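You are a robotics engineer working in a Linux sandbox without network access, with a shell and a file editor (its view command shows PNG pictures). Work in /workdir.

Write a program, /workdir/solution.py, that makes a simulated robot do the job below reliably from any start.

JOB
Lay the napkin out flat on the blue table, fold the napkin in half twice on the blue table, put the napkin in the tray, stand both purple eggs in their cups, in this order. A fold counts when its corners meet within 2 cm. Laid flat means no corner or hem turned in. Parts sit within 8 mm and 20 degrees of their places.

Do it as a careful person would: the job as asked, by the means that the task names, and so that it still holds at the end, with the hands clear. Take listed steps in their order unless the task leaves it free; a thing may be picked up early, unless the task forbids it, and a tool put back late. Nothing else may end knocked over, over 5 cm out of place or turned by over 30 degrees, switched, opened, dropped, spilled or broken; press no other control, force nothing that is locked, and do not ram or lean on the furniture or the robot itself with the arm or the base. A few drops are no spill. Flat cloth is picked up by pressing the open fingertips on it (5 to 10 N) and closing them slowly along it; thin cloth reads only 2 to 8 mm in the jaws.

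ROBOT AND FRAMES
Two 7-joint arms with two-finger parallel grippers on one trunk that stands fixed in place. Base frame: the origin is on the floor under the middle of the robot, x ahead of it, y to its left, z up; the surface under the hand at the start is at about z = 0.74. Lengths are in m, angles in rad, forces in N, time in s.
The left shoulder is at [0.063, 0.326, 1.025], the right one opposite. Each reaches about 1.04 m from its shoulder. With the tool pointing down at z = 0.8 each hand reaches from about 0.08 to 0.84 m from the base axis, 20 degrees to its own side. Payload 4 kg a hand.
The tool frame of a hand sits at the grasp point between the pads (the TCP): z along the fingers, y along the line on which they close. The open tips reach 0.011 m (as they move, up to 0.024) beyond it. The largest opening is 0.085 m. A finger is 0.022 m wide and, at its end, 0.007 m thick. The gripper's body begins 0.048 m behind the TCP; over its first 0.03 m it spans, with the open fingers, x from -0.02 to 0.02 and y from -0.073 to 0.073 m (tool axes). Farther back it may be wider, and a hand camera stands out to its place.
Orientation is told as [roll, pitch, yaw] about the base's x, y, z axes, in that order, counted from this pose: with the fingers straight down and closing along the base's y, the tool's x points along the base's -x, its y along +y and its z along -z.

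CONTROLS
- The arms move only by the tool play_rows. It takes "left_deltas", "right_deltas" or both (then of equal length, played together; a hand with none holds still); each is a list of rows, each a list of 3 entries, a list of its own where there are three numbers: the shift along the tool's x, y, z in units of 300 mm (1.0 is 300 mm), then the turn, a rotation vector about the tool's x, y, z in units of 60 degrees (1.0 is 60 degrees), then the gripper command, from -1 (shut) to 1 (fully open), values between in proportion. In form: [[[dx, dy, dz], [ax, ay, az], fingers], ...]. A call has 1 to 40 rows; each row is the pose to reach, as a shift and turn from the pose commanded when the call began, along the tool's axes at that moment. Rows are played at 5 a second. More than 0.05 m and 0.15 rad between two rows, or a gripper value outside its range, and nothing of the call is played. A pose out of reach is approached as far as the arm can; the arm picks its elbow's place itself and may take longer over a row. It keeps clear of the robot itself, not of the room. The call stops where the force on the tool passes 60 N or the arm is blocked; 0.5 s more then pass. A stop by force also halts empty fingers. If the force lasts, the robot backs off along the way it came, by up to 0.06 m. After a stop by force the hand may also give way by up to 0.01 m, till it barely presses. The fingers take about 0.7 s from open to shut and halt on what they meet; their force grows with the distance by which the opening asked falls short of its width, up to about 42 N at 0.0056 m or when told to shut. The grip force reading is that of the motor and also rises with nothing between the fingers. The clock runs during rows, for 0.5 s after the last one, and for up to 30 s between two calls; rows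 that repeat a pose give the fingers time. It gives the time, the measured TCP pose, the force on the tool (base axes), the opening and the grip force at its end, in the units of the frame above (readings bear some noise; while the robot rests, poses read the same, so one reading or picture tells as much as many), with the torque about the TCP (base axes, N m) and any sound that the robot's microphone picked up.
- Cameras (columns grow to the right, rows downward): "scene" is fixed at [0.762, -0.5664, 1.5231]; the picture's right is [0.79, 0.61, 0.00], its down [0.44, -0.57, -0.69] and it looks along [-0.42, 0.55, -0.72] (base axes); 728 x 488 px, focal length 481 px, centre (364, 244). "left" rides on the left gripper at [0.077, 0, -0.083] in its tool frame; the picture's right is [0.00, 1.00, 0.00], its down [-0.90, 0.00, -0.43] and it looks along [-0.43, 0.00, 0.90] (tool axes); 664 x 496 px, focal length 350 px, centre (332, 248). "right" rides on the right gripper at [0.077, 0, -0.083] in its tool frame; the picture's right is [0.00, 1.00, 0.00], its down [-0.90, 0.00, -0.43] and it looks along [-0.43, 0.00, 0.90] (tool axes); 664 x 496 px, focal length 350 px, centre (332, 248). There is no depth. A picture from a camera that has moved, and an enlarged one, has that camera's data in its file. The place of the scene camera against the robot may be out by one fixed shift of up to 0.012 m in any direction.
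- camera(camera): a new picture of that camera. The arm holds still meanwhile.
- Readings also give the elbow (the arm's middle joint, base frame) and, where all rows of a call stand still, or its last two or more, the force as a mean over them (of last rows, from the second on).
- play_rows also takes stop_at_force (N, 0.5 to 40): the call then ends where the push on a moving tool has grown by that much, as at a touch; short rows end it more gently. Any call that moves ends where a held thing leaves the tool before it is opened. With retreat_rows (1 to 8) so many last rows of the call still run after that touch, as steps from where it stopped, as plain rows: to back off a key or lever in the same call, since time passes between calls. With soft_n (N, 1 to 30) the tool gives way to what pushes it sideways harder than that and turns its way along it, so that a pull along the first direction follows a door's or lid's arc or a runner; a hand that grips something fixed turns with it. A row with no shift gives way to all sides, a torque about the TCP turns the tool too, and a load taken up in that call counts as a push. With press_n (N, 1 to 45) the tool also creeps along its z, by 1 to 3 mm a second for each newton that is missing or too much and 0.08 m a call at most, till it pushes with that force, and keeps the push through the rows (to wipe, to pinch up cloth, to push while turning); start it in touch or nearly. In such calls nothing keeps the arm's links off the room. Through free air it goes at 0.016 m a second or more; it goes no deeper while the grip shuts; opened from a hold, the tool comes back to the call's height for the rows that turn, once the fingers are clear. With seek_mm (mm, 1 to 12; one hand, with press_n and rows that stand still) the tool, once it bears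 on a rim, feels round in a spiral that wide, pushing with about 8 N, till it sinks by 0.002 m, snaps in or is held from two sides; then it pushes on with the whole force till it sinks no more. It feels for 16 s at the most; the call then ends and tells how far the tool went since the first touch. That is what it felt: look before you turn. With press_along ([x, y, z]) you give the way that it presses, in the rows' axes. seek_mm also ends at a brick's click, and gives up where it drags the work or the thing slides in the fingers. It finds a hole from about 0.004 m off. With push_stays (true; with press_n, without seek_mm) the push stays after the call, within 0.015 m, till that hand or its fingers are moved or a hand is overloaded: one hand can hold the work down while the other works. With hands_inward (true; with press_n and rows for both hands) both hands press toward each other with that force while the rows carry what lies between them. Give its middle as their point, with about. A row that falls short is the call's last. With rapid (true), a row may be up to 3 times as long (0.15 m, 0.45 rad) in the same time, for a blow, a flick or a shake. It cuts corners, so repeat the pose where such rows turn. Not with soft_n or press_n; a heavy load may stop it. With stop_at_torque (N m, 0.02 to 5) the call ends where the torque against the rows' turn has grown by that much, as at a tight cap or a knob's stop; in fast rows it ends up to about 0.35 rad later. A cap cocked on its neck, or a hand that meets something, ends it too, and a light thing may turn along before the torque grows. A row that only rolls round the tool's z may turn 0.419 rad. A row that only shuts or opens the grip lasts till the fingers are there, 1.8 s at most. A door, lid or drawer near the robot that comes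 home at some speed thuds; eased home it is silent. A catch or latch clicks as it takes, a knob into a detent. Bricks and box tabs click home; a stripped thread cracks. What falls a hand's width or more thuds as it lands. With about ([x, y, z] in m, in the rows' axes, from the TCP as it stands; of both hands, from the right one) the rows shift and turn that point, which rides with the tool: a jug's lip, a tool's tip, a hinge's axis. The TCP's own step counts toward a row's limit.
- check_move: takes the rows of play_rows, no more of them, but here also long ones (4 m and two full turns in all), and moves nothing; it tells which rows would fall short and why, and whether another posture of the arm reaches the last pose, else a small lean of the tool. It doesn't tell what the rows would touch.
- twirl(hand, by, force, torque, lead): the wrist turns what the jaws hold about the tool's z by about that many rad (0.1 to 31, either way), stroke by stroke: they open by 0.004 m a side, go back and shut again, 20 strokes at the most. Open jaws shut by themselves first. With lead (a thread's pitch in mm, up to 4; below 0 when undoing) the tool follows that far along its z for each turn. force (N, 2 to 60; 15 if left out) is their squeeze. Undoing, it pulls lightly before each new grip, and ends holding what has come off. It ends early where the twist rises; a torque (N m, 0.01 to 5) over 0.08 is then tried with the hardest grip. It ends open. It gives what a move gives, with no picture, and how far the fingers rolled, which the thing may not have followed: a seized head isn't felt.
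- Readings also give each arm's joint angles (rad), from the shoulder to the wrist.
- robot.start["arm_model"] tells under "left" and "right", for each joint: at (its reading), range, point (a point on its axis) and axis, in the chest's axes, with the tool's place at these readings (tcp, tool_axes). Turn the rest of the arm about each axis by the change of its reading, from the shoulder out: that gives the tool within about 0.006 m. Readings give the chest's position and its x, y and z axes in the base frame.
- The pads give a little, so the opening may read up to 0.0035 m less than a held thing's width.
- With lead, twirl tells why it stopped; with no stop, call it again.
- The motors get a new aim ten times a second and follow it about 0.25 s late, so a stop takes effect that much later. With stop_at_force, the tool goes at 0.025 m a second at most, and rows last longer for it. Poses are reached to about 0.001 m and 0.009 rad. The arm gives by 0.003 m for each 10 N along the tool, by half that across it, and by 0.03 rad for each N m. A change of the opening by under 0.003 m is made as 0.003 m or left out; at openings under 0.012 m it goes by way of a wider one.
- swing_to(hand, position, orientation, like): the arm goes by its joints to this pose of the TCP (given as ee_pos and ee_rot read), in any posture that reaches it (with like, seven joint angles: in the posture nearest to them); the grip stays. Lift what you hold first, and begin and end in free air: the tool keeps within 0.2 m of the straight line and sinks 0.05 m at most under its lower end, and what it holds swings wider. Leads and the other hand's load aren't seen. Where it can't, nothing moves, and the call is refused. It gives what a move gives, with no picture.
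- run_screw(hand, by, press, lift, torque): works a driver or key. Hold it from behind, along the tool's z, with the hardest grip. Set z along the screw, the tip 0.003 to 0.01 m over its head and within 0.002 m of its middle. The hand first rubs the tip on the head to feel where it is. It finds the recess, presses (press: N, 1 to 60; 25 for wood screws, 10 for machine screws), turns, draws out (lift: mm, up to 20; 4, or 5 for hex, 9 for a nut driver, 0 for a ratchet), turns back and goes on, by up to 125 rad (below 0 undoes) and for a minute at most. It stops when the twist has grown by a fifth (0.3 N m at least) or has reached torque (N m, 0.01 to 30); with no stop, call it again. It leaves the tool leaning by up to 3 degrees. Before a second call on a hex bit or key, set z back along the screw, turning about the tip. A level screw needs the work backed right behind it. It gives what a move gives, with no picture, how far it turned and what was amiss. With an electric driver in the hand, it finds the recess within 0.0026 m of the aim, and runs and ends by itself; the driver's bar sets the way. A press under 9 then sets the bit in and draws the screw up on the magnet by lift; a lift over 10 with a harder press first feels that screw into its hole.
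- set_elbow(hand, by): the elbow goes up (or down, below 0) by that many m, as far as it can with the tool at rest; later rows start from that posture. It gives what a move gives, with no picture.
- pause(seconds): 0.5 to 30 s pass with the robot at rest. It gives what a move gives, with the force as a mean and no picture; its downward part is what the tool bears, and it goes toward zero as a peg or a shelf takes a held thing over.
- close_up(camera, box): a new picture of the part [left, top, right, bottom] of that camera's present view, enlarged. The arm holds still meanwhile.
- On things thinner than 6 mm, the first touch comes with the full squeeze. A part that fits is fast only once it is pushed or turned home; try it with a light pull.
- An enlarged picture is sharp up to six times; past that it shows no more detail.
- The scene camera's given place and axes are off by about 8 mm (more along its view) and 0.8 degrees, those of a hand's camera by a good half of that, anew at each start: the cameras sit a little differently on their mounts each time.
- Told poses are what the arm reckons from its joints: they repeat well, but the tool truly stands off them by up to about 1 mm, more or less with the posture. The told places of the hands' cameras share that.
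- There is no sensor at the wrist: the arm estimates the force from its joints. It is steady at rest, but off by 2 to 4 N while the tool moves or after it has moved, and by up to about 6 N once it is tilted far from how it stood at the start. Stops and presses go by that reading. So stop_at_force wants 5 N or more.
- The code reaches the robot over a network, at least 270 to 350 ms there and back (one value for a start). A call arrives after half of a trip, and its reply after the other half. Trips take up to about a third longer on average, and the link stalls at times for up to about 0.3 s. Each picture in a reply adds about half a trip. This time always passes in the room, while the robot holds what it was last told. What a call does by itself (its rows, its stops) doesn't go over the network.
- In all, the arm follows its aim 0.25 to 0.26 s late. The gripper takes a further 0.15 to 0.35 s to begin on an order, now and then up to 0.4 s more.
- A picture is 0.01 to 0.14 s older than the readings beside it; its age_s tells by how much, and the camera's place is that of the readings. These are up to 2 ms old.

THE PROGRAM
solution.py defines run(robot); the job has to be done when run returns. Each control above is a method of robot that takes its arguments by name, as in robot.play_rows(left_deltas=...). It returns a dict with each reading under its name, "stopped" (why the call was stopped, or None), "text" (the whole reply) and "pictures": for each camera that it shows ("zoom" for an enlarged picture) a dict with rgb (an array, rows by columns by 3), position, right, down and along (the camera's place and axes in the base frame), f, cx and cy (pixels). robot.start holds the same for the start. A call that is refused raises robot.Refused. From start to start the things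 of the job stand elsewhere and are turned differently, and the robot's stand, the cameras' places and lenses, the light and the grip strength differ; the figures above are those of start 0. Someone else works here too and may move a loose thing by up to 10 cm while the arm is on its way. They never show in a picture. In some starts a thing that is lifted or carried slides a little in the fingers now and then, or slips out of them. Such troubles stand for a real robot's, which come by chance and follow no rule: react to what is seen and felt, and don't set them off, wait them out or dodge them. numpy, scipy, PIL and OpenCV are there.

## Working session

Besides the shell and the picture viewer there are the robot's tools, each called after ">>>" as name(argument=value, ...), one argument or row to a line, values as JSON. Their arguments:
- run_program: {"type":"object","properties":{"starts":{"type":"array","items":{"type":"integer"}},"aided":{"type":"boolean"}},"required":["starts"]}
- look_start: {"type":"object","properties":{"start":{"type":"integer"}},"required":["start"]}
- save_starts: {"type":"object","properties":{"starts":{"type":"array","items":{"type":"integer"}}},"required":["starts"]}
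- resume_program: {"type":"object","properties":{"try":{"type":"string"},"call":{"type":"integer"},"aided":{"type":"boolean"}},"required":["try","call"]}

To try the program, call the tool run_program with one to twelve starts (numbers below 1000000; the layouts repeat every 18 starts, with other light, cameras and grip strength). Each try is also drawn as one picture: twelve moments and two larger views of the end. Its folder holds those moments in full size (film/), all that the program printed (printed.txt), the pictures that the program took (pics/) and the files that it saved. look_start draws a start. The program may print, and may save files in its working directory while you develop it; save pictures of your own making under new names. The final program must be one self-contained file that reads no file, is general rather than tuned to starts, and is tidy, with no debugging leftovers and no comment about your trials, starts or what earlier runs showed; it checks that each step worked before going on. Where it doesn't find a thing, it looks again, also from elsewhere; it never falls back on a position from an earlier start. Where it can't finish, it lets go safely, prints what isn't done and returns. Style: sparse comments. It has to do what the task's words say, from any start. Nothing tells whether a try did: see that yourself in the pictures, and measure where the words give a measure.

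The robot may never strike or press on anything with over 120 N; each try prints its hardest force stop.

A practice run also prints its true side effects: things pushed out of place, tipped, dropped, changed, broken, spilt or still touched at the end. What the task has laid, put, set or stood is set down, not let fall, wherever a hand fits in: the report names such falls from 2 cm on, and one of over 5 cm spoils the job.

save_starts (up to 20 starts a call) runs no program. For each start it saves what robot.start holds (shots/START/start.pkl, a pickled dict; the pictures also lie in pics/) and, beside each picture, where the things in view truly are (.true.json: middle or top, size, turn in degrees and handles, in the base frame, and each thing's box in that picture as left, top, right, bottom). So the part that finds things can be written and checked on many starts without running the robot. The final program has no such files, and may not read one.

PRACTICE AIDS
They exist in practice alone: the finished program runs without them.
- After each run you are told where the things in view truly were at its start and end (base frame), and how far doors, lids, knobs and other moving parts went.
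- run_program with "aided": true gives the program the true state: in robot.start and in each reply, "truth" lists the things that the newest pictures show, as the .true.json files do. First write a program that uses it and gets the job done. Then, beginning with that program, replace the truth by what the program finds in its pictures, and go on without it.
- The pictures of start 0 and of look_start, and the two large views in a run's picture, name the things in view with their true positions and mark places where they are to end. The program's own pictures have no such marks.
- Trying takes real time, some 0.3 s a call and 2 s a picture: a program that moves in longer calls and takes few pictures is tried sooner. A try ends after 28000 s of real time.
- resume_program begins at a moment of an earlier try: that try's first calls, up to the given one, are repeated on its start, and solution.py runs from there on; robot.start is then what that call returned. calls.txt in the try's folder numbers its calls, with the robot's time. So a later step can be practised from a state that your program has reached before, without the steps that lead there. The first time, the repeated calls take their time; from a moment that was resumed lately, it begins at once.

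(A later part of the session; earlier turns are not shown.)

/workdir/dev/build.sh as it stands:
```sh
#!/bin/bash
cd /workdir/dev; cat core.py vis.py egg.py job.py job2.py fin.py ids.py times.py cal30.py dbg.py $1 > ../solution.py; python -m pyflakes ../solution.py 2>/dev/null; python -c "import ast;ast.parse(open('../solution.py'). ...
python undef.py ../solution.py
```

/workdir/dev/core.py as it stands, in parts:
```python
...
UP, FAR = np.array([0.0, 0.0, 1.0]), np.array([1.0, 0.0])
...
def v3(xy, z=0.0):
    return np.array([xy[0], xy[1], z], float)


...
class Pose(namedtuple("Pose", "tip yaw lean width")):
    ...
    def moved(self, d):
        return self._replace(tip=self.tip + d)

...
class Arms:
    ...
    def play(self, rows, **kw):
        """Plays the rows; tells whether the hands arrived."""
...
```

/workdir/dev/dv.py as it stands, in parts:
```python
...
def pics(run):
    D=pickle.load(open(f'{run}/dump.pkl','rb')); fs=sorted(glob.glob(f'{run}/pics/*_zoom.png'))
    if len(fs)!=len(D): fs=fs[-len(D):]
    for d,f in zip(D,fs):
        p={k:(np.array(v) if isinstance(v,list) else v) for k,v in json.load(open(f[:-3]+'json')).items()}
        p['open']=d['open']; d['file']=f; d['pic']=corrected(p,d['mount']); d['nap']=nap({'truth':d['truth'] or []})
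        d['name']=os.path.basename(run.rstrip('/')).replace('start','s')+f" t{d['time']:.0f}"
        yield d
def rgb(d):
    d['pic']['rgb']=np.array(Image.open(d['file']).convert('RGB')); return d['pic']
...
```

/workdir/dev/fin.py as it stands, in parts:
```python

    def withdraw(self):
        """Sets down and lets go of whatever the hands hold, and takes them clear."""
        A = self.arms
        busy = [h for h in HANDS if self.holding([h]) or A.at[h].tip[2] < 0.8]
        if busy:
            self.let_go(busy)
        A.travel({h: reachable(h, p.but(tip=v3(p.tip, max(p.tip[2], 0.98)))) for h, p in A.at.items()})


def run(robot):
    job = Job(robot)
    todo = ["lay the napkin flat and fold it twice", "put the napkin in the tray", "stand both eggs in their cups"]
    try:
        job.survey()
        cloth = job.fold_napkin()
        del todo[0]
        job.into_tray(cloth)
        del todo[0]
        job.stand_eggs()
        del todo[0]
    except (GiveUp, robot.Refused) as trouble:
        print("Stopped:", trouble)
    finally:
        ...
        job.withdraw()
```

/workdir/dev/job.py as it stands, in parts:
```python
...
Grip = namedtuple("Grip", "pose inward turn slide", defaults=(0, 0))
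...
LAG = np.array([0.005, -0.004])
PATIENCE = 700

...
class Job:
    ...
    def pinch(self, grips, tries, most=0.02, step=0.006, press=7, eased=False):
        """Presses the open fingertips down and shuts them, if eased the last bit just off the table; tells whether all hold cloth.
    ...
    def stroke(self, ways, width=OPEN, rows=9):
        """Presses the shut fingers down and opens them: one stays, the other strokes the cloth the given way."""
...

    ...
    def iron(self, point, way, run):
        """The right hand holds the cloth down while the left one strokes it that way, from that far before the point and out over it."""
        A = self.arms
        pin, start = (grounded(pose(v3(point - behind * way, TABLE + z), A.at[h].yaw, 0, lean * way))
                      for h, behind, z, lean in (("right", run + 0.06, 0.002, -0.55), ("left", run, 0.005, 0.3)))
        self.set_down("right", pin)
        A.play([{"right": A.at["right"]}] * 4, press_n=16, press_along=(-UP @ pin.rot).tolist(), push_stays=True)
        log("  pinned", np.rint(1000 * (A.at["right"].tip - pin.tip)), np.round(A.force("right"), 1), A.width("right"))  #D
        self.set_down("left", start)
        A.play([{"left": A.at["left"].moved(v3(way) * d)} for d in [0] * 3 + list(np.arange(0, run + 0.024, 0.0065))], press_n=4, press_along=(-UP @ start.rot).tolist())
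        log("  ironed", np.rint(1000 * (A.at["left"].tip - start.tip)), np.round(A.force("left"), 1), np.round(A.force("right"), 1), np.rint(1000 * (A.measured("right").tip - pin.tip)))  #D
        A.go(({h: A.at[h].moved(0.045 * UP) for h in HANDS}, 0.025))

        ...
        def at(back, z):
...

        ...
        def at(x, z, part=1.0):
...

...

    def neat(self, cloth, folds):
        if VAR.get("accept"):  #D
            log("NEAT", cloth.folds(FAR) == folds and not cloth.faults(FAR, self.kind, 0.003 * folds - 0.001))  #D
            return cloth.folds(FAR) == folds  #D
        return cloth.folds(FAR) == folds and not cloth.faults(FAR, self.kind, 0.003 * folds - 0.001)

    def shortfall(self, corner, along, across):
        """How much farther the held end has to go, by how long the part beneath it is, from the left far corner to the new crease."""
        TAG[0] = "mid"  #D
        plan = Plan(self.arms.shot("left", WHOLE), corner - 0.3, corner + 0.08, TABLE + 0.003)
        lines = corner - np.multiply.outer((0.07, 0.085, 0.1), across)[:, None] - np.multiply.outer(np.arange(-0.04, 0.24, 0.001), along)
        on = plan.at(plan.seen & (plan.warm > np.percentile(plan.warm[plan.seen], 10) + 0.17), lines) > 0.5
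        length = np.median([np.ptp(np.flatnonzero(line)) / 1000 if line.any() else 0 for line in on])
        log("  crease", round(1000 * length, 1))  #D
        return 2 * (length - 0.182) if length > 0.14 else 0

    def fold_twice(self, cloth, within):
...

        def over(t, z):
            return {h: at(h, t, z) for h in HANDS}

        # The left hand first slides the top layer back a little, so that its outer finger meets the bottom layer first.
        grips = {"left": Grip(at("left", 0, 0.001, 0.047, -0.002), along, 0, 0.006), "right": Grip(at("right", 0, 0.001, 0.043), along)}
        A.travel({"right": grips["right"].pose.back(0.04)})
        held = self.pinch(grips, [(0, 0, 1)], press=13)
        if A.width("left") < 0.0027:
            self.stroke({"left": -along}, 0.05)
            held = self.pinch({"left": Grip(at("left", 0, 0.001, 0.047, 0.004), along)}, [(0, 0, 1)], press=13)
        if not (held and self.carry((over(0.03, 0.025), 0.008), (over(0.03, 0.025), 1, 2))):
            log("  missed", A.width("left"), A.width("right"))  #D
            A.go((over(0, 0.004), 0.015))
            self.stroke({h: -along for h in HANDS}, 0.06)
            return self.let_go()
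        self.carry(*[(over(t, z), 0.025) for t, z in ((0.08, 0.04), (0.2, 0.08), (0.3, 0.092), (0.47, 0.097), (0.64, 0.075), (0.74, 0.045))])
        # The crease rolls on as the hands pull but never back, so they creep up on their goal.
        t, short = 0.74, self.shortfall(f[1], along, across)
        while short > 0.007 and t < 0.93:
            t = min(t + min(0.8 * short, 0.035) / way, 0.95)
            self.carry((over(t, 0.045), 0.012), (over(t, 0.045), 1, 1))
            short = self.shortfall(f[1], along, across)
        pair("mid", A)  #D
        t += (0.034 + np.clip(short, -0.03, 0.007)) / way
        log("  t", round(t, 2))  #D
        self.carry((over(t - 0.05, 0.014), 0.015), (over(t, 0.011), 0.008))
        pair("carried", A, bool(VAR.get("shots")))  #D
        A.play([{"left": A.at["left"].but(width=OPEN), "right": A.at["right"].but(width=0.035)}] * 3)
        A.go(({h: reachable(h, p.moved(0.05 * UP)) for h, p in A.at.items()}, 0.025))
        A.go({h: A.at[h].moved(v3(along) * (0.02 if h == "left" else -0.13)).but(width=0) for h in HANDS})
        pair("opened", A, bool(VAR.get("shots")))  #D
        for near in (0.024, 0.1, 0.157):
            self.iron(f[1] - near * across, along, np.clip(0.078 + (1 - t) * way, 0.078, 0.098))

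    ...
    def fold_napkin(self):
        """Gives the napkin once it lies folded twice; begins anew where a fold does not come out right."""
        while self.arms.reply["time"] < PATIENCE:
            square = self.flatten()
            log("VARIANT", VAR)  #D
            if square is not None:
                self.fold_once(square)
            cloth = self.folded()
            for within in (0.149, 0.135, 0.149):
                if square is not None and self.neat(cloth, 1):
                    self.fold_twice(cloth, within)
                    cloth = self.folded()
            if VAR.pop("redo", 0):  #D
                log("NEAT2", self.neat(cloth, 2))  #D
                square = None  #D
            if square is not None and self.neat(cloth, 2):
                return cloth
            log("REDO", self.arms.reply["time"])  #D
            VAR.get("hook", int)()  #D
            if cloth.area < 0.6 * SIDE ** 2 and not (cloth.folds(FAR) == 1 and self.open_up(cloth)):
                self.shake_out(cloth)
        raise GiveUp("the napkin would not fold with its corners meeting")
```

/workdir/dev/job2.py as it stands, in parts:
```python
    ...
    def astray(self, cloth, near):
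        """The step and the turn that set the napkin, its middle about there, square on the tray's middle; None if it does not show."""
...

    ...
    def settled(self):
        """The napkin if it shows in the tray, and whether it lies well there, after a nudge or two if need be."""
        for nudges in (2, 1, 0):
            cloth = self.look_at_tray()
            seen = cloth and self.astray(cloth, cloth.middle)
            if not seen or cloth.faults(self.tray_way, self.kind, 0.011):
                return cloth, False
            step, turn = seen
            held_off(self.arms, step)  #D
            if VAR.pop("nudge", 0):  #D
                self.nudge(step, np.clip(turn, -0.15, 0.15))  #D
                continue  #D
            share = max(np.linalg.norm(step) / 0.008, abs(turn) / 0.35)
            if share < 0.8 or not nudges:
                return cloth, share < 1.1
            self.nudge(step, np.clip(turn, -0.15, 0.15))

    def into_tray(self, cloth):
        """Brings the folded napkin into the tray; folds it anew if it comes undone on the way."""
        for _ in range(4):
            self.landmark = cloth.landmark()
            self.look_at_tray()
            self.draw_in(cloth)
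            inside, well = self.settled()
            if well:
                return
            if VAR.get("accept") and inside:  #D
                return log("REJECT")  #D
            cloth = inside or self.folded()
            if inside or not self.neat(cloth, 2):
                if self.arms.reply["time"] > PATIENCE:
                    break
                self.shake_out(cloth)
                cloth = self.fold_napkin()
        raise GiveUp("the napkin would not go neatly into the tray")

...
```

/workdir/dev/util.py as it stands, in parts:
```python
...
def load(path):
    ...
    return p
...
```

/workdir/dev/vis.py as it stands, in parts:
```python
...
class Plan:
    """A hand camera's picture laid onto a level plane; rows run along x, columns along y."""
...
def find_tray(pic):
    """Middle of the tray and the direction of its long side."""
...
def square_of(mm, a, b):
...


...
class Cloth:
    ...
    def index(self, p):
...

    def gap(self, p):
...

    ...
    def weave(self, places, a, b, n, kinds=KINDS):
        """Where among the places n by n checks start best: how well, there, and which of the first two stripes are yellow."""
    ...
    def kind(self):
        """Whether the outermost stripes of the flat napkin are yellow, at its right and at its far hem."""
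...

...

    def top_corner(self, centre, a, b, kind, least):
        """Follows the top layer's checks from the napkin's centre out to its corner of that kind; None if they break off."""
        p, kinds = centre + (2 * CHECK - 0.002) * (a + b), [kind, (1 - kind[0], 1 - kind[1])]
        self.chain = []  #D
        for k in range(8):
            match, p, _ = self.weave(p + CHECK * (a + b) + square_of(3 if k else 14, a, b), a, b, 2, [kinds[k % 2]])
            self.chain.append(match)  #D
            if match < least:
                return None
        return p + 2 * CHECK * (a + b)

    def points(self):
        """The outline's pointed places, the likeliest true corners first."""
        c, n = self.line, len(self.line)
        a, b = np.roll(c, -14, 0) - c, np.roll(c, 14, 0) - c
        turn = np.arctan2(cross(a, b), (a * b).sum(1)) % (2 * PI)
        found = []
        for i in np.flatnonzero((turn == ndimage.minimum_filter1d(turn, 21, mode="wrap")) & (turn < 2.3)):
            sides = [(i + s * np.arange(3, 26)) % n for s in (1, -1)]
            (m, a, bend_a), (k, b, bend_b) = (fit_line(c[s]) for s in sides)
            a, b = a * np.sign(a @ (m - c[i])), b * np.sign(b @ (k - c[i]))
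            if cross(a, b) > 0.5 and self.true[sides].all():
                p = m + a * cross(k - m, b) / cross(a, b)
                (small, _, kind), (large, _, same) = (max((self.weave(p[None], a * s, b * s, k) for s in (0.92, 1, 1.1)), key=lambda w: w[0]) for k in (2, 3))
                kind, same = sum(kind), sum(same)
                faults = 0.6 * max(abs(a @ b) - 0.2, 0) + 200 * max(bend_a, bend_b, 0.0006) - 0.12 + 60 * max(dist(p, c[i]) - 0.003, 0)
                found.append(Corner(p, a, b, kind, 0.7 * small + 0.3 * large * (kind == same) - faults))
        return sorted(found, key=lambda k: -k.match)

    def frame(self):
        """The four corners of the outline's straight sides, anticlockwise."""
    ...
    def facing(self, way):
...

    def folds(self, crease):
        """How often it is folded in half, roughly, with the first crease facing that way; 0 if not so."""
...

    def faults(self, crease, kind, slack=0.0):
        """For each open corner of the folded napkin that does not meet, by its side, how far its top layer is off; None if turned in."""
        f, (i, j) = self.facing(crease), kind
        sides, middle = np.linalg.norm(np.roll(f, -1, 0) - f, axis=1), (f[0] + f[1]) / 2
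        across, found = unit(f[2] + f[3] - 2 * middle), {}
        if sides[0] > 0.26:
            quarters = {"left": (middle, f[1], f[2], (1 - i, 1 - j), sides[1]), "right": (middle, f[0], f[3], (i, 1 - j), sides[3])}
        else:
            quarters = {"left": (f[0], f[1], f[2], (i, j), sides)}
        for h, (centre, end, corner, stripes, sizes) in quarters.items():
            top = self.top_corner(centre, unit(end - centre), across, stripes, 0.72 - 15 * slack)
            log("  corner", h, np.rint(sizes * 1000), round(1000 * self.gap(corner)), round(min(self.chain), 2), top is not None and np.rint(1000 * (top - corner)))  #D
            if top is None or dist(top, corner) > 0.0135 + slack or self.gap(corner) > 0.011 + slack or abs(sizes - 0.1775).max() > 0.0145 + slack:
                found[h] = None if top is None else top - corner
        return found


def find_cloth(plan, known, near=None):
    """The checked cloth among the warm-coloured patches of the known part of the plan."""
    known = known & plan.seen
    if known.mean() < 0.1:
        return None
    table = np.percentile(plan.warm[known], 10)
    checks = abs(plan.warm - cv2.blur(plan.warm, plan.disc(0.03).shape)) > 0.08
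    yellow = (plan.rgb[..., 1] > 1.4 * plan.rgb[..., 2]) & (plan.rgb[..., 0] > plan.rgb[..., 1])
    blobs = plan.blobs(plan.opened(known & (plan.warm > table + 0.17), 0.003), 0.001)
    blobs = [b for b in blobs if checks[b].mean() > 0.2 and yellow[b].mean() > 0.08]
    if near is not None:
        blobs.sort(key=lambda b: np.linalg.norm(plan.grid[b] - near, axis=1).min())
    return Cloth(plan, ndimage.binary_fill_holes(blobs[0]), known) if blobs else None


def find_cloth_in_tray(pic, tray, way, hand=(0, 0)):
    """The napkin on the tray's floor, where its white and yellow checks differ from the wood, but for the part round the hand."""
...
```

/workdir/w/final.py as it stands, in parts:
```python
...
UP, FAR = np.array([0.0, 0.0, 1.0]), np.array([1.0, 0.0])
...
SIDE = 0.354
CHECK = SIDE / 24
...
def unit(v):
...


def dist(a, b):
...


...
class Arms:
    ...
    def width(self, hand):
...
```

```bash
cd /workdir/dev; cp job.py job_v86.py; cp vis.py vis_v86.py; cp job2.py job2_v86.py; python - <<'E'
import re
v=open('vis.py').read()
i=v.index('    def top_corner('); j=v.index('    def points(')
v=v[:i]+'''    def top_corner(self, centre, a, b, kind):
        """Follows the top layer's checks from the napkin's centre out to its corner of that kind; also how well each step matched."""
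        p, kinds, chain = centre + (2 * CHECK - 0.002) * (a + b), [kind, (1 - kind[0], 1 - kind[1])], []
        for k in range(8):
            match, p, _ = self.weave(p + CHECK * (a + b) + square_of(3 if k else 14, a, b), a, b, 2, [kinds[k % 2]])
            chain.append(match)
        return p + 2 * CHECK * (a + b), chain

'''+v[j:]
i=v.index('    def faults('); j=v.index('def find_cloth(')
v=v[:i]+'''    def halved(self, kind):
        """Whether it is folded once, the crease on the far side, so that both pairs of corners meet."""
        if self.folds(FAR) != 1:
            return False
        f, (i, j) = self.facing(FAR), kind
        middle = (f[0] + f[1]) / 2
        for end, corner, stripes in ((f[1], f[2], (1 - i, 1 - j)), (f[0], f[3], (i, 1 - j))):
            top, chain = self.top_corner(middle, unit(end - middle), unit(f[2] + f[3] - 2 * middle), stripes)
            log("  corner", round(1000 * dist(end, corner)), round(1000 * self.gap(corner)), round(min(chain), 2), np.rint(1000 * (top - corner)))  #D
            if min(chain) < 0.69 or dist(top, corner) > 0.0155 or self.gap(corner) > 0.013 or abs(dist(end, corner) - SIDE / 2) > 0.0165:
                return False
        return True

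    def overhang(self, frame, kind):
        """How much more than half of the doubled napkin lies on top, by where the second crease runs through the checks."""
        a, b, widths = unit(frame[1] - frame[0]), unit(frame[3] - frame[0]), []
        for n in (5, 8):
            _, p, _ = self.weave(frame[0] + CHECK * (3 * a + n * b) + square_of(13, a, b), a, b, 3, [(kind[0], (kind[1] + n + 1) % 2)])
            line = p + 1.5 * CHECK * b - np.multiply.outer(np.arange(0, 0.08, 0.00025), a)
            widths.append(0.00025 * np.sum(self.plan.at(self.mask.astype(np.float32), line) > 0.5))
        return np.mean(widths) - 3 * CHECK

    def quartered(self, kind):
        """Whether it is folded twice, the creases on the far and on the right side, so that all its corners meet."""
        if self.folds(FAR) != 2:
            return False
        f = self.facing(FAR)
        sides = np.linalg.norm(np.roll(f, -1, 0) - f, axis=1)
        top, chain = self.top_corner(f[0], unit(f[1] - f[0]), unit(f[2] + f[3] - f[0] - f[1]), kind)
        log("  corner", np.rint(sides * 1000), round(1000 * self.gap(f[2])), np.round(chain, 2), np.rint(1000 * (top - f[2])), round(1000 * self.overhang(f, kind), 1))  #D
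        return (min(chain) > max(np.median(chain) - 0.08, 0.65) and dist(top, f[2]) < 0.0155 and self.gap(f[2]) < 0.0095
                and abs(sides - 0.182).max() < 0.012 and self.overhang(f, kind) < 0.0032)


'''+v[j:]
open('vis.py','w').write(v)
E
cat > t52.py <<'E'
from dv import *
S=pickle.load(open('../w/f2set.pkl','rb'))
S.sort(key=lambda o:o['gap'])
L=[]
def log(*a): L.append(' '.join(str(x.tolist() if hasattr(x,'tolist') else x) for x in a))
for o in S:
    d=o['d']; C=o['C']; c=np.array(d['nap']['centre'][:2]); L.clear()
    pl=Plan(rgb(d),c-0.2,c+0.2,0.741); cl=find_cloth(pl,pl.seen&(abs(pl.grid-c).max(2)<0.125))
    ok=cl.quartered(o['kind'])
    if ok or o['gap']<0.026: print(d['name'][:11],f"{1000*o['gap']:3.0f}",'OK ' if ok else '-- ',*L)
E
python t52.py | sed 's/\.0,/,/g;s/\.0\]/]/g;s/0\.9/.9/g;s/, /,/g'
```

```text
082_s27 t21   7 OK 
083_s46 t27   7 OK 
082_s20 t22   8 OK 
083_s51 t41   8 OK 
081_s39 t21   8 OK 
081_s29 t30   9 OK 
082_s39 t28   9 OK 
080_s37 t20  10 -- 
083_s47 t31  10 OK 
085_s26 t33  11 OK 
086_s27 t22  11 OK 
086_s28 t58  11 OK 
081_s27 t21  11 OK 
080_s30 t34  11 OK 
077_s36 t24  12 -- 
086_s39 t24  12 OK 
081_s37 t23  12 OK 
080_s34 t26  13 OK 
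080_s20 t20  13 OK 
082_s29 t28  13 OK 
085_s27 t21  13 OK 
086_s37 t21  13 OK 
085_s37 t22  13 -- 
085_s33 t35  14 OK 
082_s34 t32  14 OK 
086_s39 t50  14 OK 
086_s21 t47  14 OK 
086_s18 t22  14 OK 
085_s34 t26  15 OK 
083_s44 t31  15 OK 
082_s25 t27  15 OK 
082_s37 t31  16 OK 
081_s22 t46  16 OK 
085_s29 t24  16 OK 
085_s28 t20  16 OK 
083_s43 t36  16 -- 
083_s45 t33  16 -- 
086_s36 t53  16 OK 
082_s26 t24  17 OK 
080_s28 t20  17 OK 
081_s28 t24  17 OK 
080_s26 t24  18 OK 
083_s53 t28  18 -- 
086_s25 t55  18 OK 
079_s36 t24  18 OK 
082_s28 t21  18 -- 
079_s27 t21  18 OK 
081_s30 t30  19 OK 
086_s30 t30  20 OK 
085_s30 t23  20 OK 
077_s40 t28  20 -- 
086_s37 t58  20 -- 
086_s19 t21  21 -- 
077_s36 t23  22 -- 
082_s36 t19  23 -- 
077_s39 t22  23 -- 
077_s34 t28  23 -- 
086_s28 t22  24 -- 
078_s35 t35  25 -- 
086_s21 t21  25 OK 
083_s52 t30  51 OK 
```

```bash
cd /workdir/dev; sed -i 's/^for o in S:/import dv; dv.log=log\nfor o in S:/' t52.py; python t52.py | sed 's/\.0,/,/g;s/\.0\]/]/g;s/0\.9/.9/g;s/, /,/g;s/ *corner//'
```

```text
082_s27 t21   7 OK [178,180,179,178] 3 [.99,.99,.99,.99,.99,.98,.97,.97] [1,-6] -3.7
083_s46 t27   7 OK [180,179,180,179] 5 [.99,.99,.99,.99,.99,.99,.98,.98] [4,-1] .9
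082_s20 t22   8 OK [177,185,181,174] 2 [.99,.99,.99,.99,.99,.99,.98,.98] [3,-2] -0.8
083_s51 t41   8 OK [178,184,183,178] 2 [.99,.99,.98,.98,.98,.98,.94,.94] [3,-2] 1.5
081_s39 t21   8 OK [180,183,179,180] 1 [.99,.99,.99,.98,.99,.99,.98,.99] [-0,-2] -0.5
081_s29 t30   9 OK [182,181,180,178] 1 [.99,.99,.99,.99,.98,.98,.99,.99] [2,-2] -0.3
082_s39 t28   9 OK [177,180,180,178] 4 [.99,.99,.99,.99,.99,.99,.99,.99] [3,-1] .9
080_s37 t20  10 -- [181,185,178,185] 4 [.98,.98,.98,.98,.97,0.89,0.54,0.68] [-7,-7] -4.2
083_s47 t31  10 OK [182,181,184,178] 2 [.99,.99,.99,.99,.99,.99,.99,.98] [-0,-6] 1.0
085_s26 t33  11 OK [177,187,179,176] 8 [.99,.99,.99,.99,.98,.99,.98,.99] [9,-2] -2.9
086_s27 t22  11 OK [177,183,180,178] 6 [.99,.98,.98,.98,.98,.98,.98,.95] [0,-5] -3.0
086_s28 t58  11 OK [181,180,180,179] 2 [.99,.99,.99,.99,.99,.99,.98,.98] [1,-4] -1.5
081_s27 t21  11 OK [181,189,179,179] 3 [.99,.99,.99,.98,.96,.94,.97,.96] [5,-2] 0.6
080_s30 t34  11 OK [179,183,180,185] 4 [.99,.99,.99,.99,.99,.98,.98,.97] [-0,-8] -3.4
077_s36 t24  12 -- [166,185,182,180] 5 [.99,.94,.98,.98,.98,.97,.98,.98] [-1,-6] -1.2
086_s39 t24  12 OK [177,179,181,179] 3 [.99,.99,.99,.99,.99,.99,.99,.99] [1,-7] -3.7
081_s37 t23  12 OK [181,185,179,180] 7 [.99,.99,.99,.98,.97,.97,.96,.93] [0,-5] 0.1
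080_s34 t26  13 OK [180,188,179,180] 5 [.99,.99,.99,.99,.99,.99,.99,.99] [3,-10] -4.5
080_s20 t20  13 OK [178,179,176,181] 4 [.99,.99,.99,.99,.98,.98,.98,.98] [1,-7] -5.9
082_s29 t28  13 OK [178,184,184,174] 8 [.99,.99,.99,.99,.98,.98,.98,.98] [8,-8] -0.3
085_s27 t21  13 OK [180,184,178,179] 3 [.99,.99,.98,.99,.99,.98,.96,.97] [-1,-3] 0.1
086_s37 t21  13 OK [178,183,180,177] 5 [.98,.98,.99,.99,.98,.98,.98,.98] [1,-8] -4.7
085_s37 t22  13 -- [180,189,180,177] 3 [.99,.99,.99,.98,.99,.96,0.87,.94] [1,-6] 1.1
085_s33 t35  14 OK [178,180,182,178] 3 [.99,.99,.99,.99,.99,.99,.99,.99] [2,-7] -1.6
082_s34 t32  14 OK [179,179,183,178] 2 [.99,.99,.99,.99,.99,.99,.99,.99] [2,-12] -5.6
086_s39 t50  14 OK [178,180,182,178] 2 [.99,.99,.99,.99,.99,.99,.99,.99] [3,-3] 0.8
086_s21 t47  14 OK [180,186,183,180] 2 [.98,.99,.98,.98,.98,.98,.97,.97] [2,-7] -0.1
086_s18 t22  14 OK [176,180,180,179] 4 [.99,.99,.99,.99,.99,.99,.98,.99] [1,-6] -3.6
085_s34 t26  15 OK [179,185,184,178] 5 [.99,.99,.99,.99,.99,.99,.99,.96] [0,-6] 0.5
083_s44 t31  15 OK [179,183,184,176] 4 [.99,.99,.99,.99,.99,.99,.98,.99] [1,-4] 1.8
082_s25 t27  15 OK [179,192,178,176] 6 [.99,.99,.98,.97,.93,.94,.93,.97] [12,1] 0.0
082_s37 t31  16 OK [177,188,187,179] 9 [.99,.98,.98,.99,.98,.98,.96,.96] [1,-13] -0.7
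081_s22 t46  16 OK [180,190,176,180] 5 [.99,.99,.99,.99,.98,.98,.97,.92] [6,-4] -1.5
085_s29 t24  16 OK [180,184,178,178] 2 [.99,.99,.99,.99,.99,.99,.98,.95] [4,-3] 0.3
085_s28 t20  16 OK [180,187,182,178] 5 [.99,.99,.99,.99,.99,.99,.98,.98] [6,-1] 1.6
083_s43 t36  16 -- 
083_s45 t33  16 -- [162,188,205,173] 12 [.99,.99,.98,0.89,0.89,0.69,.95,.98] [-6,-30] -0.5
086_s36 t53  16 OK [180,182,180,175] 5 [.99,.99,.99,.99,.98,.99,.99,.97] [6,-3] 1.0
082_s26 t24  17 OK [179,180,180,177] 3 [.99,.99,.98,.99,.99,.99,.99,.99] [1,-15] -9.9
080_s28 t20  17 OK [179,181,187,183] 5 [.9,.96,.99,.99,.99,.98,.98,.98] [1,-12] -3.9
081_s28 t24  17 OK [179,187,179,180] 8 [.98,.99,.99,.99,.98,.97,.93,.91] [1,-14] -6.2
080_s26 t24  18 OK [181,192,181,180] 6 [.99,.99,.99,.99,.99,.99,.99,.99] [4,-8] -2.9
083_s53 t28  18 -- 
086_s25 t55  18 OK [180,191,183,178] 6 [.99,.99,.99,.99,.99,.98,.98,.98] [3,-5] 0.8
079_s36 t24  18 OK [182,178,179,181] 3 [.99,.99,.99,.99,.99,.99,.99,.99] [2,-2] -0.8
082_s28 t21  18 -- [179,188,179,178] 6 [.98,.99,.99,.99,.98,.97,0.88,.94] [1,-8] -3.2
079_s27 t21  18 OK [180,179,177,179] 7 [.98,.98,.99,.99,.98,.99,.98,.98] [2,-6] -3.0
081_s30 t30  19 OK [180,180,175,180] 6 [.98,.99,.99,.99,.98,.97,.9,.92] [8,-0] 0.6
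086_s30 t30  20 OK [181,188,185,180] 6 [.99,.99,.99,.99,.99,.99,.99,.99] [1,-8] 0.6
085_s30 t23  20 OK [179,179,181,178] 3 [.99,.99,.99,.98,.99,.99,.99,.98] [6,-1] 3.0
077_s40 t28  20 -- [179,164,181,165] 5 [.99,.99,.98,.96,.99,.98,.98,.91] [4,-3] -0.3
086_s37 t58  20 -- [178,188,187,180] 2 [.98,.98,.99,.99,.98,.96,.9,.93] [0,-15] -0.3
086_s19 t21  21 -- [182,183,182,176] 5 [.99,.99,.99,.99,.98,.99,.99,.99] [6,-2] 3.9
077_s36 t23  22 -- [169,183,178,181] 3 [.98,0.57,.92,0.82,0.71,0.81,.91,0.4] [-3,-4] -1.1
082_s36 t19  23 -- [178,182,180,176] 6 [.99,.99,.99,.99,.99,.97,0.86,.94] [0,-17] -8.0
077_s39 t22  23 -- [176,160,173,183] 2 [.9,0.56,0.84,0.55,-0.05,0.21,0,0.7] [-16,-7] -5.4
077_s34 t28  23 -- [158,167,197,173] 11 [.95,0.83,0.82,0.66,0.65,0.42,0.81,0.54] [9,-19] 0.6
086_s28 t22  24 -- [180,179,177,178] 2 [.99,.99,.99,.99,.99,.98,.97,.9] [5,1] -0.1
078_s35 t35  25 -- [176,176,190,181] 12 [.99,.98,.99,.97,.93,0.88,.96,.97] [12,-5] 6.8
086_s21 t21  25 OK [179,181,187,178] 7 [.98,.98,.99,.98,.99,.98,.98,.97] [4,-5] 2.6
083_s52 t30  51 OK [180,180,181,178] 2 [.99,.99,.99,.99,.99,.98,.98,.98] [0,-4] 1.4
```

```bash
cd /workdir/dev; python - <<'E'
v=open('vis.py').read()
v=v.replace("self.overhang(f, kind) < 0.0032","self.overhang(f, kind) < 0.0022")
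open('vis.py','w').write(v)
j=open('job.py').read()
i=j.index('    def neat('); k=j.index('    def shortfall(')
j=j[:i]+j[k:]
j=j.replace("if square is not None and self.neat(cloth, 1):","if square is not None and cloth.halved(self.kind):")
j=j.replace('''log("NEAT2", self.neat(cloth, 2))''','''log("NEAT2", cloth.quartered(self.kind))''')
j=j.replace("if square is not None and self.neat(cloth, 2):","if square is not None and cloth.quartered(self.kind):")
j=j.replace("PATIENCE = 700","PATIENCE = 1300")
j=j.replace('''        A.play([{"left": A.at["left"].moved(v3(way) * d)} for d in [0] * 3 + list(np.arange(0, run + 0.024, 0.0065))], press_n=4, press_along=(-UP @ start.rot).tolist())
''','''        A.play([{"left": A.at["left"].moved(v3(way) * d)} for d in [0] * 3 + list(np.arange(0, run + 0.024, 0.005))],
               press_n=4, press_along=(-UP @ start.rot).tolist(), stop_at_force=9)
''')
j=j.replace('''        t += (0.034 + np.clip(short, -0.03, 0.007)) / way
''','''        t = min(t + ((0.032 if t > 0.74 else 0.012) + np.clip(short, -0.03, 0.007)) / way, 1.015)
''')
j=j.replace("np.clip(0.078 + (1 - t) * way, 0.078, 0.098)","np.clip(0.078 + (1 - t) * way, 0.078, 0.094)")
open('job.py','w').write(j)
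j=open('job2.py').read()
j=j.replace('''            seen = cloth and self.astray(cloth, cloth.middle)
            if not seen or cloth.faults(self.tray_way, self.kind, 0.011):
                return cloth, False
            step, turn = seen
''','''            if not cloth or cloth.folds(self.tray_way) != 2:
                return cloth, False
            step, turn = self.astray(cloth, cloth.middle) or (self.tray - cloth.middle, 0)
''')
j=j.replace("if inside or not self.neat(cloth, 2):","if inside or not cloth.quartered(self.kind):")
open('job2.py','w').write(j)
E
grep -n "neat\|faults" job.py job2.py vis.py fin.py; grep -hE "^TRAY|@held|REJECT|^FOLD.*open 0.2|landmark" ../runs/083_start{44,46,47,48,49,50,51,52}/log.txt | cut -c1-120; sed -n 180,206p core.py
```

```text
job.py:7:Grip = namedtuple("Grip", "pose inward turn slide", defaults=(0, 0))
job.py:456:        """How much farther the held end has to go, by how long the part beneath it is, from the left far corner to the new crease."""
job2.py:110:        raise GiveUp("the napkin would not go neatly into the tray")
vis.py:220:                faults = 0.6 * max(abs(a @ b) - 0.2, 0) + 200 * max(bend_a, bend_b, 0.0006) - 0.12 + 60 * max(dist(p, c[i]) - 0.003, 0)
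vis.py:221:                found.append(Corner(p, a, b, kind, 0.7 * small + 0.3 * large * (kind == same) - faults))
FOLD 312.9 open 0.26 gap 15
  landmark 0.92 -0.15 [6.0, -1.0]
  @held gap 15 true [0.0, 7.0] seen [-2.0, 7.0] yaw None
  landmark 0.92 -0.2 [4.0, -1.0]
  @held gap 15 true [2.0, 0.0] seen [-1.0, 1.0] yaw None
TRAY 357.2 gap 15 open 0.25 true off [1.0, 0.0] seen [4.0, 1.0]
  landmark 0.94 -0.15 [-1.0, -2.0]
  @held gap 15 true [1.0, 0.0] seen [2.0, -1.0] yaw None
TRAY 369.6 gap 16 open 0.25 true off [2.0, 0.0] seen [4.0, 2.0]
  landmark 0.98 -0.15 [-1.0, -2.0]
  @held gap 16 true [2.0, 0.0] seen [2.0, -0.0] yaw None
FOLD 278.4 open 0.26 gap 7
  landmark 0.75 -0.2 [4.0, -1.0]
  @held gap 12 true [-5.0, 9.0] seen [-7.0, 5.0] yaw None
  landmark 0.75 -0.15 [4.0, -2.0]
  @held gap 11 true [1.0, 3.0] seen [-0.0, -1.0] yaw None
TRAY 324.3 gap 11 open 0.25 true off [1.0, 4.0] seen [5.0, 6.0]
  landmark 0.98 -0.1 [-5.0, -4.0]
REJECT
FOLD 309.8 open 0.26 gap 10
  landmark 0.98 -0.15 [5.0, 3.0]
  @held gap 12 true [-10.0, 7.0] seen [-9.0, 6.0] yaw None
  landmark 0.97 -0.1 [3.0, 4.0]
  @held gap 12 true [-2.0, 0.0] seen [-2.0, -1.0] yaw None
TRAY 358.9 gap 12 open 0.25 true off [-2.0, 0.0] seen [2.0, -1.0]
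  landmark 0.98 -0.05 [-3.0, 3.0]
  @held gap 12 true [-2.0, 0.0] seen [-1.0, 2.0] yaw None
TRAY 371.9 gap 11 open 0.25 true off [-2.0, -2.0] seen [3.0, -3.0]
  landmark 0.99 -0.05 [-3.0, 3.0]
  @held gap 11 true [-2.0, -2.0] seen [0.0, 1.0] yaw None
FOLD 261.0 open 0.28 gap 33
  landmark 0.88 -0.1 [4.0, -1.0]
  @held gap 32 true [-5.0, 3.0] seen [-5.0, 6.0] yaw None
  landmark 0.88 -0.1 [3.0, -2.0]
  @held gap 32 true [-1.0, -3.0] seen [0.0, 0.0] yaw None
TRAY 305.3 gap 32 open 0.25 true off [-1.0, -3.0] seen [0.0, 5.0]
  landmark 0.98 -0.05 [-2.0, -3.0]
  @held gap 32 true [-1.0, -3.0] seen [-2.0, 2.0] yaw None
TRAY 317.3 gap 31 open 0.27 true off [2.0, -4.0] seen [5.0, 2.0]
  landmark 0.99 0.0 [-4.0, -1.0]
  @held gap 31 true [2.0, -4.0] seen [1.0, 1.0] yaw None
FOLD 385.9 open 0.25 gap 161
FOLD 429.2 open 0.26 gap 163
  landmark 0.39 0.45 [-1.0, -5.0]
TRAY 466.0 gap 169 open 0.26 true off [-17.0, -8.0] seen [-22.0, -1.0]
  landmark 0.35 0.15 [3.0, -7.0]
REJECT
FOLD 303.2 open 0.26 gap 70
FOLD 344.8 open 0.26 gap 70
  landmark 0.88 -0.05 [9.0, -0.0]
  @held gap 72 true [-8.0, 2.0] seen [-5.0, 2.0] yaw None
  landmark 0.88 0.0 [9.0, 0.0]
  @held gap 72 true [-5.0, 0.0] seen [-1.0, -1.0] yaw None
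TRAY 389.9 gap 72 open 0.26 true off [-4.0, 0.0] seen [-2.0, 2.0]
  landmark 0.98 0.05 [2.0, -1.0]
REJECT
FOLD 414.2 open 0.26 gap 8
  landmark 0.96 0.0 [7.0, -7.0]
  @held gap 9 true [-1.0, 3.0] seen [0.0, 2.0] yaw None
TRAY 461.4 gap 9 open 0.25 true off [-1.0, 3.0] seen [2.0, -0.0]
  landmark 0.99 0.0 [-1.0, 2.0]
  @held gap 9 true [-1.0, 3.0] seen [1.0, 2.0] yaw None
TRAY 474.5 gap 10 open 0.25 true off [-1.0, 3.0] seen [2.0, -0.0]
  landmark 0.99 0.0 [-1.0, 2.0]
  @held gap 10 true [-1.0, 3.0] seen [1.0, 2.0] yaw None
FOLD 307.5 open 0.26 gap 51
  landmark 0.99 -0.2 [5.0, 7.0]
  @held gap 54 true [-7.0, 13.0] seen [-7.0, 12.0] yaw None
  landmark 0.99 -0.2 [2.0, 6.0]
  @held gap 54 true [-3.0, -1.0] seen [-2.0, -2.0] yaw None
  landmark 0.99 -0.2 [2.0, 6.0]
  @held gap 54 true [-2.0, -1.0] seen [-2.0, -1.0] yaw None
  landmark 0.98 -0.15 [3.0, 6.0]
  @held gap 53 true [-1.0, -1.0] seen [-0.0, -1.0] yaw None
TRAY 363.7 gap 53 open 0.25 true off [-1.0, -2.0] seen [2.0, -4.0]
  landmark 0.99 -0.15 [-2.0, 1.0]
  @held gap 53 true [-1.0, -2.0] seen [0.0, -2.0] yaw None
TRAY 375.8 gap 53 open 0.25 true off [-2.0, 0.0] seen [2.0, -1.0]
  landmark 0.99 -0.05 [-2.0, 0.0]
  @held gap 53 true [-2.0, 0.0] seen [-0.0, -1.0] yaw None

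    def deltas(self, rows):
        out = {}
        for h in rows[0]:
            R, p = self.at[h].rot, self.at[h].tcp
            out[h + "_deltas"] = [[(R.T @ (r[h].tcp - p) / 0.3).tolist(),
                                   (Rot.from_matrix(R.T @ r[h].rot).as_rotvec() / (PI / 3)).tolist(),
                                   float(np.clip(2 * r[h].width / OPEN - 1, -1, 1))] for r in rows]
        return out

    def play(self, rows, **kw):
        """Plays the rows; tells whether the hands arrived."""
        while rows:
            n = next((i for i, r in enumerate(rows[:40]) if any(abs(r[h].yaw - self.at[h].yaw) > 2.2 for h in r)), 40)
            part, rows = rows[:n], rows[n:]
            self.reply = self.robot.play_rows(**self.deltas(part), **kw)
            for ln in self.reply["text"].split("\n"):  #D
                if not ln.startswith(("time", "left_", "right_", "chest", "left joints", "right joints", "stops so far")):  #D
                    log("   !", self.reply["time"], ln[:200])  #D
            short = bool(self.reply["stopped"]) or "out of reach" in self.reply["text"]
            for h, p in part[-1].items():
                self.at[h] = p
                real = self.measured(h)
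                if short or "press_n" in kw or dist(real.tip, p.tip) > 0.008:
                    self.at[h] = real
            if self.reply["stopped"] or any(dist(self.at[h].tip, p.tip) > 0.015 for h, p in part[-1].items()) and short:
                return False
```

```bash
cd /workdir; F='^FOLD|pinch|missed|@look' dev/f2.sh runs/085* runs/083* runs/082* 2>&1 | grep -v "^FOLD.*0.5" | cut -c1-170 | head -150; cat dev/f2.sh
```

```text
== 085_start20
  pinch 158.6 [(l 0.0036),(r 0.0043)]   @look [22,4,3] [17,-3,11] B[1,0,0]
FOLD 212.7 0.27 gap 29
== 085_start25
  pinch 190.7 [(l 0.002),(r 0.0044)]
  pinch 200.2 [(l 0.0096)]   @look [-3,-2,2] [-19,-131,8] B[-2,8,0]
FOLD 257.9 0.25 gap 133
== 085_start26
  pinch 277.3 [(l 0.0076),(r 0.0032)]   @look [-8,7,2] [-5,1,9] B[15,0,-1]
FOLD 333.5 0.26 gap 11
== 085_start27
  pinch 159.3 [(l 0.0059),(r 0.004)]   @look [-4,2,7] [-8,5,9] B[6,2,0]
FOLD 218.2 0.26 gap 13
== 085_start28
  pinch 153.6 [(l 0.0065),(r 0.0048)]   @look [0,4,0] [2,0,15] B[16,0,0]
FOLD 208.9 0.26 gap 16
== 085_start29
  pinch 190.1 [(l 0.0063),(r 0.0028)]   @look [-2,9,2] [-3,-1,14] B[10,0,0]
FOLD 246.5 0.26 gap 16
== 085_start30
  pinch 170.5 [(l 0.0025),(r 0.0025)]
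  pinch 179.7 [(l 0.0055)]   @look [17,1,0] [19,-5,1] B[1,1,-3]
FOLD 237.1 0.26 gap 20
== 085_start33
  pinch 294.6 [(l 0.0067),(r 0.0036)]   @look [-3,-3,2] [-7,-2,10] B[11,-1,0]
FOLD 355.3 0.26 gap 14
== 085_start34
  pinch 207.9 [(l 0.0027),(r 0.0049)]   @look [2,3,6] [-1,8,7] B[15,-3,0]
FOLD 266.4 0.26 gap 15
== 085_start36
  pinch 129.5 [(l 0.0056),(r 0.0024)]   @look [1,0,10] [-52,-138,2] B[10,5,-3]
FOLD 186.1 0.26 gap 148
== 085_start37
  pinch 167.2 [(l 0.0068),(r 0.0048)]   @look [2,11,3] [-3,10,7] B[11,0,-1]
FOLD 224.6 0.26 gap 13
== 085_start39
  pinch 170.7 [(l 0.0027),(r 0.0047)]   @look [31,3,0] [32,-2,12] B[2,-4,0]
FOLD 226.9 0.27 gap 34
== 083_start42
== 083_start43
  pinch 309.4 [(l 0.0068),(r 0.0036)]   @look [3,2,2] [1,5,15] B[102,-5,-1]
FOLD 365.1 0.25 gap 16
== 083_start44
  pinch 259.4 [(l 0.0036),(r 0.0044)]   @look [11,-2,6] [6,1,10] B[4,-2,0]
FOLD 312.9 0.26 gap 15
  pinch 329.9 [(r 0.0021)]
== 083_start45
  pinch 279.4 [(l 0.0059),(r 0.0048)]   @look [2,-2,1] [-1,2,15] B[139,-58,0]
FOLD 333.9 0.25 gap 16
== 083_start46
  pinch 220.7 [(l 0.0035),(r 0.0035)]   @look [2,-5,1] [3,-6,2] B[1,7,0]
FOLD 278.4 0.26 gap 7
  pinch 296.8 [(r 0.0027)]
== 083_start47
  pinch 255.5 [(l 0.0072),(r 0.0043)]   @look [5,0,9] [0,2,8] B[17,-2,0]
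FOLD 309.8 0.26 gap 10
  pinch 330.9 [(r 0.0019)]
== 083_start48
  pinch 209 [(l 0.0044),(r 0.0032)]   @look [32,0,0] [25,-3,2] B[13,-13,0]
FOLD 261 0.28 gap 33
  pinch 278.3 [(r 0.002)]
== 083_start49
  pinch 332.6 [(l 0.0023),(r 0.0032)]   @look [27,-13,12] [-57,-149,2] B[10,-2,0]
FOLD 385.9 0.25 gap 161   @look [29,-5,10] [-43,-151,3] B[17,-2,0]
FOLD 429.2 0.26 gap 163
  pinch 443.6 [(r 0.006)]
== 083_start50
  pinch 250.8 [(l 0.0021),(r 0.0038)]   @look [0,11,3] [-17,-56,14] B[11,-1,0]
FOLD 303.2 0.26 gap 70   @look [0,11,0] [-21,-55,13] B[16,-2,0]
FOLD 344.8 0.26 gap 70
  pinch 362 [(r 0.0024)]
== 083_start51
  pinch 360.8 [(l 0.0076),(r 0.004)]   @look [0,4,4] [-4,5,5] B[3,-2,-1]
FOLD 414.2 0.26 gap 8
  pinch 438.3 [(r 0.0069)]
== 083_start52
  pinch 252.3 [(l 0.0048),(r 0.0035)]   @look [-18,-45,0] [3,0,9] B[9,0,1]
FOLD 307.5 0.26 gap 51
  pinch 333.9 [(r 0.0029)]
== 083_start53
  pinch 224.4 [(l 0.0047),(r 0.002)]   @look [8,-7,0] [-5,2,8] B[109,-56,0]
FOLD 281.3 0.26 gap 18
== 082_start20
  pinch 163.8 [(l 0.0043),(r 0.002)]   @look [3,1,3] [-2,0,7] B[21,-4,0]
FOLD 222.2 0.26 gap 8
== 082_start25
  pinch 215.9 [(l 0.0024),(r 0.0048)]   @look [-7,12,2] [2,0,5] B[8,-4,0]
FOLD 278.3 0.26 gap 15
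== 082_start26
  pinch 187.3 [(l 0.0067),(r 0.004)]   @look [1,-6,4] [-13,0,11] B[7,4,0]
FOLD 246.1 0.26 gap 17
== 082_start27
  pinch 156.7 [(l 0.0059),(r 0.0033)]   @look [-4,-1,3] [-6,0,3] B[8,-4,0]
FOLD 218.5 0.26 gap 7
== 082_start28
  pinch 155.7 [(l 0.0072),(r 0.0053)]   @look [-3,10,-1] [-11,11,9] B[11,-4,-3]
FOLD 214.4 0.27 gap 18
== 082_start29
  pinch 226.8 [(l 0.0059),(r 0.0021)]   @look [-7,3,9] [-8,-2,9] B[10,3,-1]
FOLD 286.6 0.26 gap 13
== 082_start30
  pinch 255.8 [(l 0.0032),(r 0.0047)]   @look [-31,-29,1] [-19,8,2] B[7,-1,0]
== 082_start33
  pinch 206.9 [(l 0.0029),(r 0.0053)]   @look [11,-12,10] [-32,-51,6] B[68,-22,0]
FOLD 275.3 0.26 gap 61
== 082_start34
  pinch 266.7 [(l 0.0061),(r 0.0053)]   @look [-8,-4,11] [-6,-6,10] B[9,4,0]
FOLD 327.6 0.27 gap 14
== 082_start36
  pinch 133.8 [(l 0.0043),(r 0.004)]   @look [-5,2,1] [-22,5,5] B[0,3,0]
FOLD 196 0.26 gap 23
== 082_start37
  pinch 249.9 [(l 0.0064),(r 0.0048)]   @look [-1,5,0] [-8,7,4] B[11,-1,0]
FOLD 311.2 0.27 gap 16
== 082_start39
  pinch 218.4 [(l 0.0047),(r 0.0035)]   @look [3,-3,3] [5,-4,5] B[3,-1,-1]
FOLD 281.2 0.26 gap 9
#!/bin/bash
for r in "$@"; do echo "== $(basename $r)"; awk '/^FOLD.*open 0\.[45]/{s=1} s' $r/log.txt | grep -E "${F:-pinch|crease|@(mid|carried|opened|look)|FOLD|corner|!|missed|lost|NEAT}" | awk '!(p==$0){print} {p=$0}' | sed -E "s/ \[\]//; s/\('(l|r)[a-z]+', \[([^]]*)\], [0-9.]+, /(\1 /g; s/\.0\b//g; s/'//g; s/, /,/g; s/  corner (l|r)[a-z]+/ \1/; s/ open / /; s/\[0,0\]$//; s/B (\[[^]]*\]) \[[^]]*\]/B\1/" | awk '{ if ($0 ~ /^ [lr] |crease|^NEAT|@opened|@look/) printf " %s", $0; else printf "\n%s", $0 } END {print ""}' | cut -c1-220 | grep -v '^$'; done
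```

```bash
cd /workdir/dev; python - <<'E'
j=open('job2.py').read()
j=j.replace('''            if not cloth or cloth.folds(self.tray_way) != 2:
                return cloth, False
            step, turn = self.astray(cloth, cloth.middle) or (self.tray - cloth.middle, 0)
''','''            seen = cloth and self.astray(cloth, cloth.middle)
            if not seen or not 0.19 < cloth.area / SIDE ** 2 < 0.33:
                return cloth, False
            step, turn = seen
''')
open('job2.py','w').write(j)
j=open('job.py').read()
j=j.replace('''        if A.width("left") < 0.0027:
            self.stroke({"left": -along}, 0.05)
            held = self.pinch({"left": Grip(at("left", 0, 0.001, 0.047, 0.004), along)}, [(0, 0, 1)], press=13)
''','''        for more, slide in ((0.004, 0), (-0.004, 0.01)):
            if not 0.0027 <= A.width("left") < 0.0095:
                self.stroke({"left": -along}, 0.05)
                held = self.pinch({"left": Grip(at("left", 0, 0.001, 0.047, more), along, 0, slide)}, [(0, 0, 1)], press=13)
''')
open('job.py','w').write(j)
E
cat > t53.py <<'E'
from dv import *
for r in sorted(glob.glob('../runs/083*')):
    for d in pics(r):
        if d['tag']=='tray':
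            t=find_tray(rgb(d)); c=t and find_cloth_in_tray(d['pic'],*t)
            if c: print(d['name'],round(c.area/SIDE**2,3),c.folds(t[1]))
E
python t53.py; cat m10.py; ./build.sh m10.py
```

```text
083_s44 t357 0.236 2
083_s44 t370 0.24 2
083_s44 t373 0.236 2
083_s44 t413 0.236 2
083_s44 t464 0.236 2
083_s46 t324 0.222 2
083_s46 t328 0.22 2
083_s46 t368 0.245 0
083_s46 t416 0.245 0
083_s46 t447 0.243 0
083_s46 t485 0.246 0
083_s47 t359 0.24 2
083_s47 t372 0.242 2
083_s47 t375 0.241 2
083_s47 t420 0.241 2
083_s47 t470 0.239 2
083_s48 t305 0.243 2
083_s48 t317 0.253 2
083_s48 t320 0.253 2
083_s48 t360 0.253 2
083_s48 t398 0.252 2
083_s48 t447 0.252 2
083_s48 t485 0.254 2
083_s49 t466 0.244 2
083_s50 t390 0.242 2
083_s50 t392 0.241 2
083_s50 t432 0.241 2
083_s50 t471 0.242 2
083_s50 t516 0.242 2
083_s51 t461 0.232 2
083_s51 t474 0.233 2
083_s52 t364 0.234 2
083_s52 t376 0.236 2
083_s52 t378 0.237 2
083_s52 t415 0.236 2
083_s52 t462 0.236 2
083_s52 t506 0.236 2


def main(robot):
    J, A, sid = known(robot)
    VAR.update(limit=190, accept=1, shots=1)
    J.shake_out = J.open_up = lambda *cloth: 1 / 0
    try:
        J.fold_napkin()
    except ZeroDivisionError:
        pass
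undefined: {}
```

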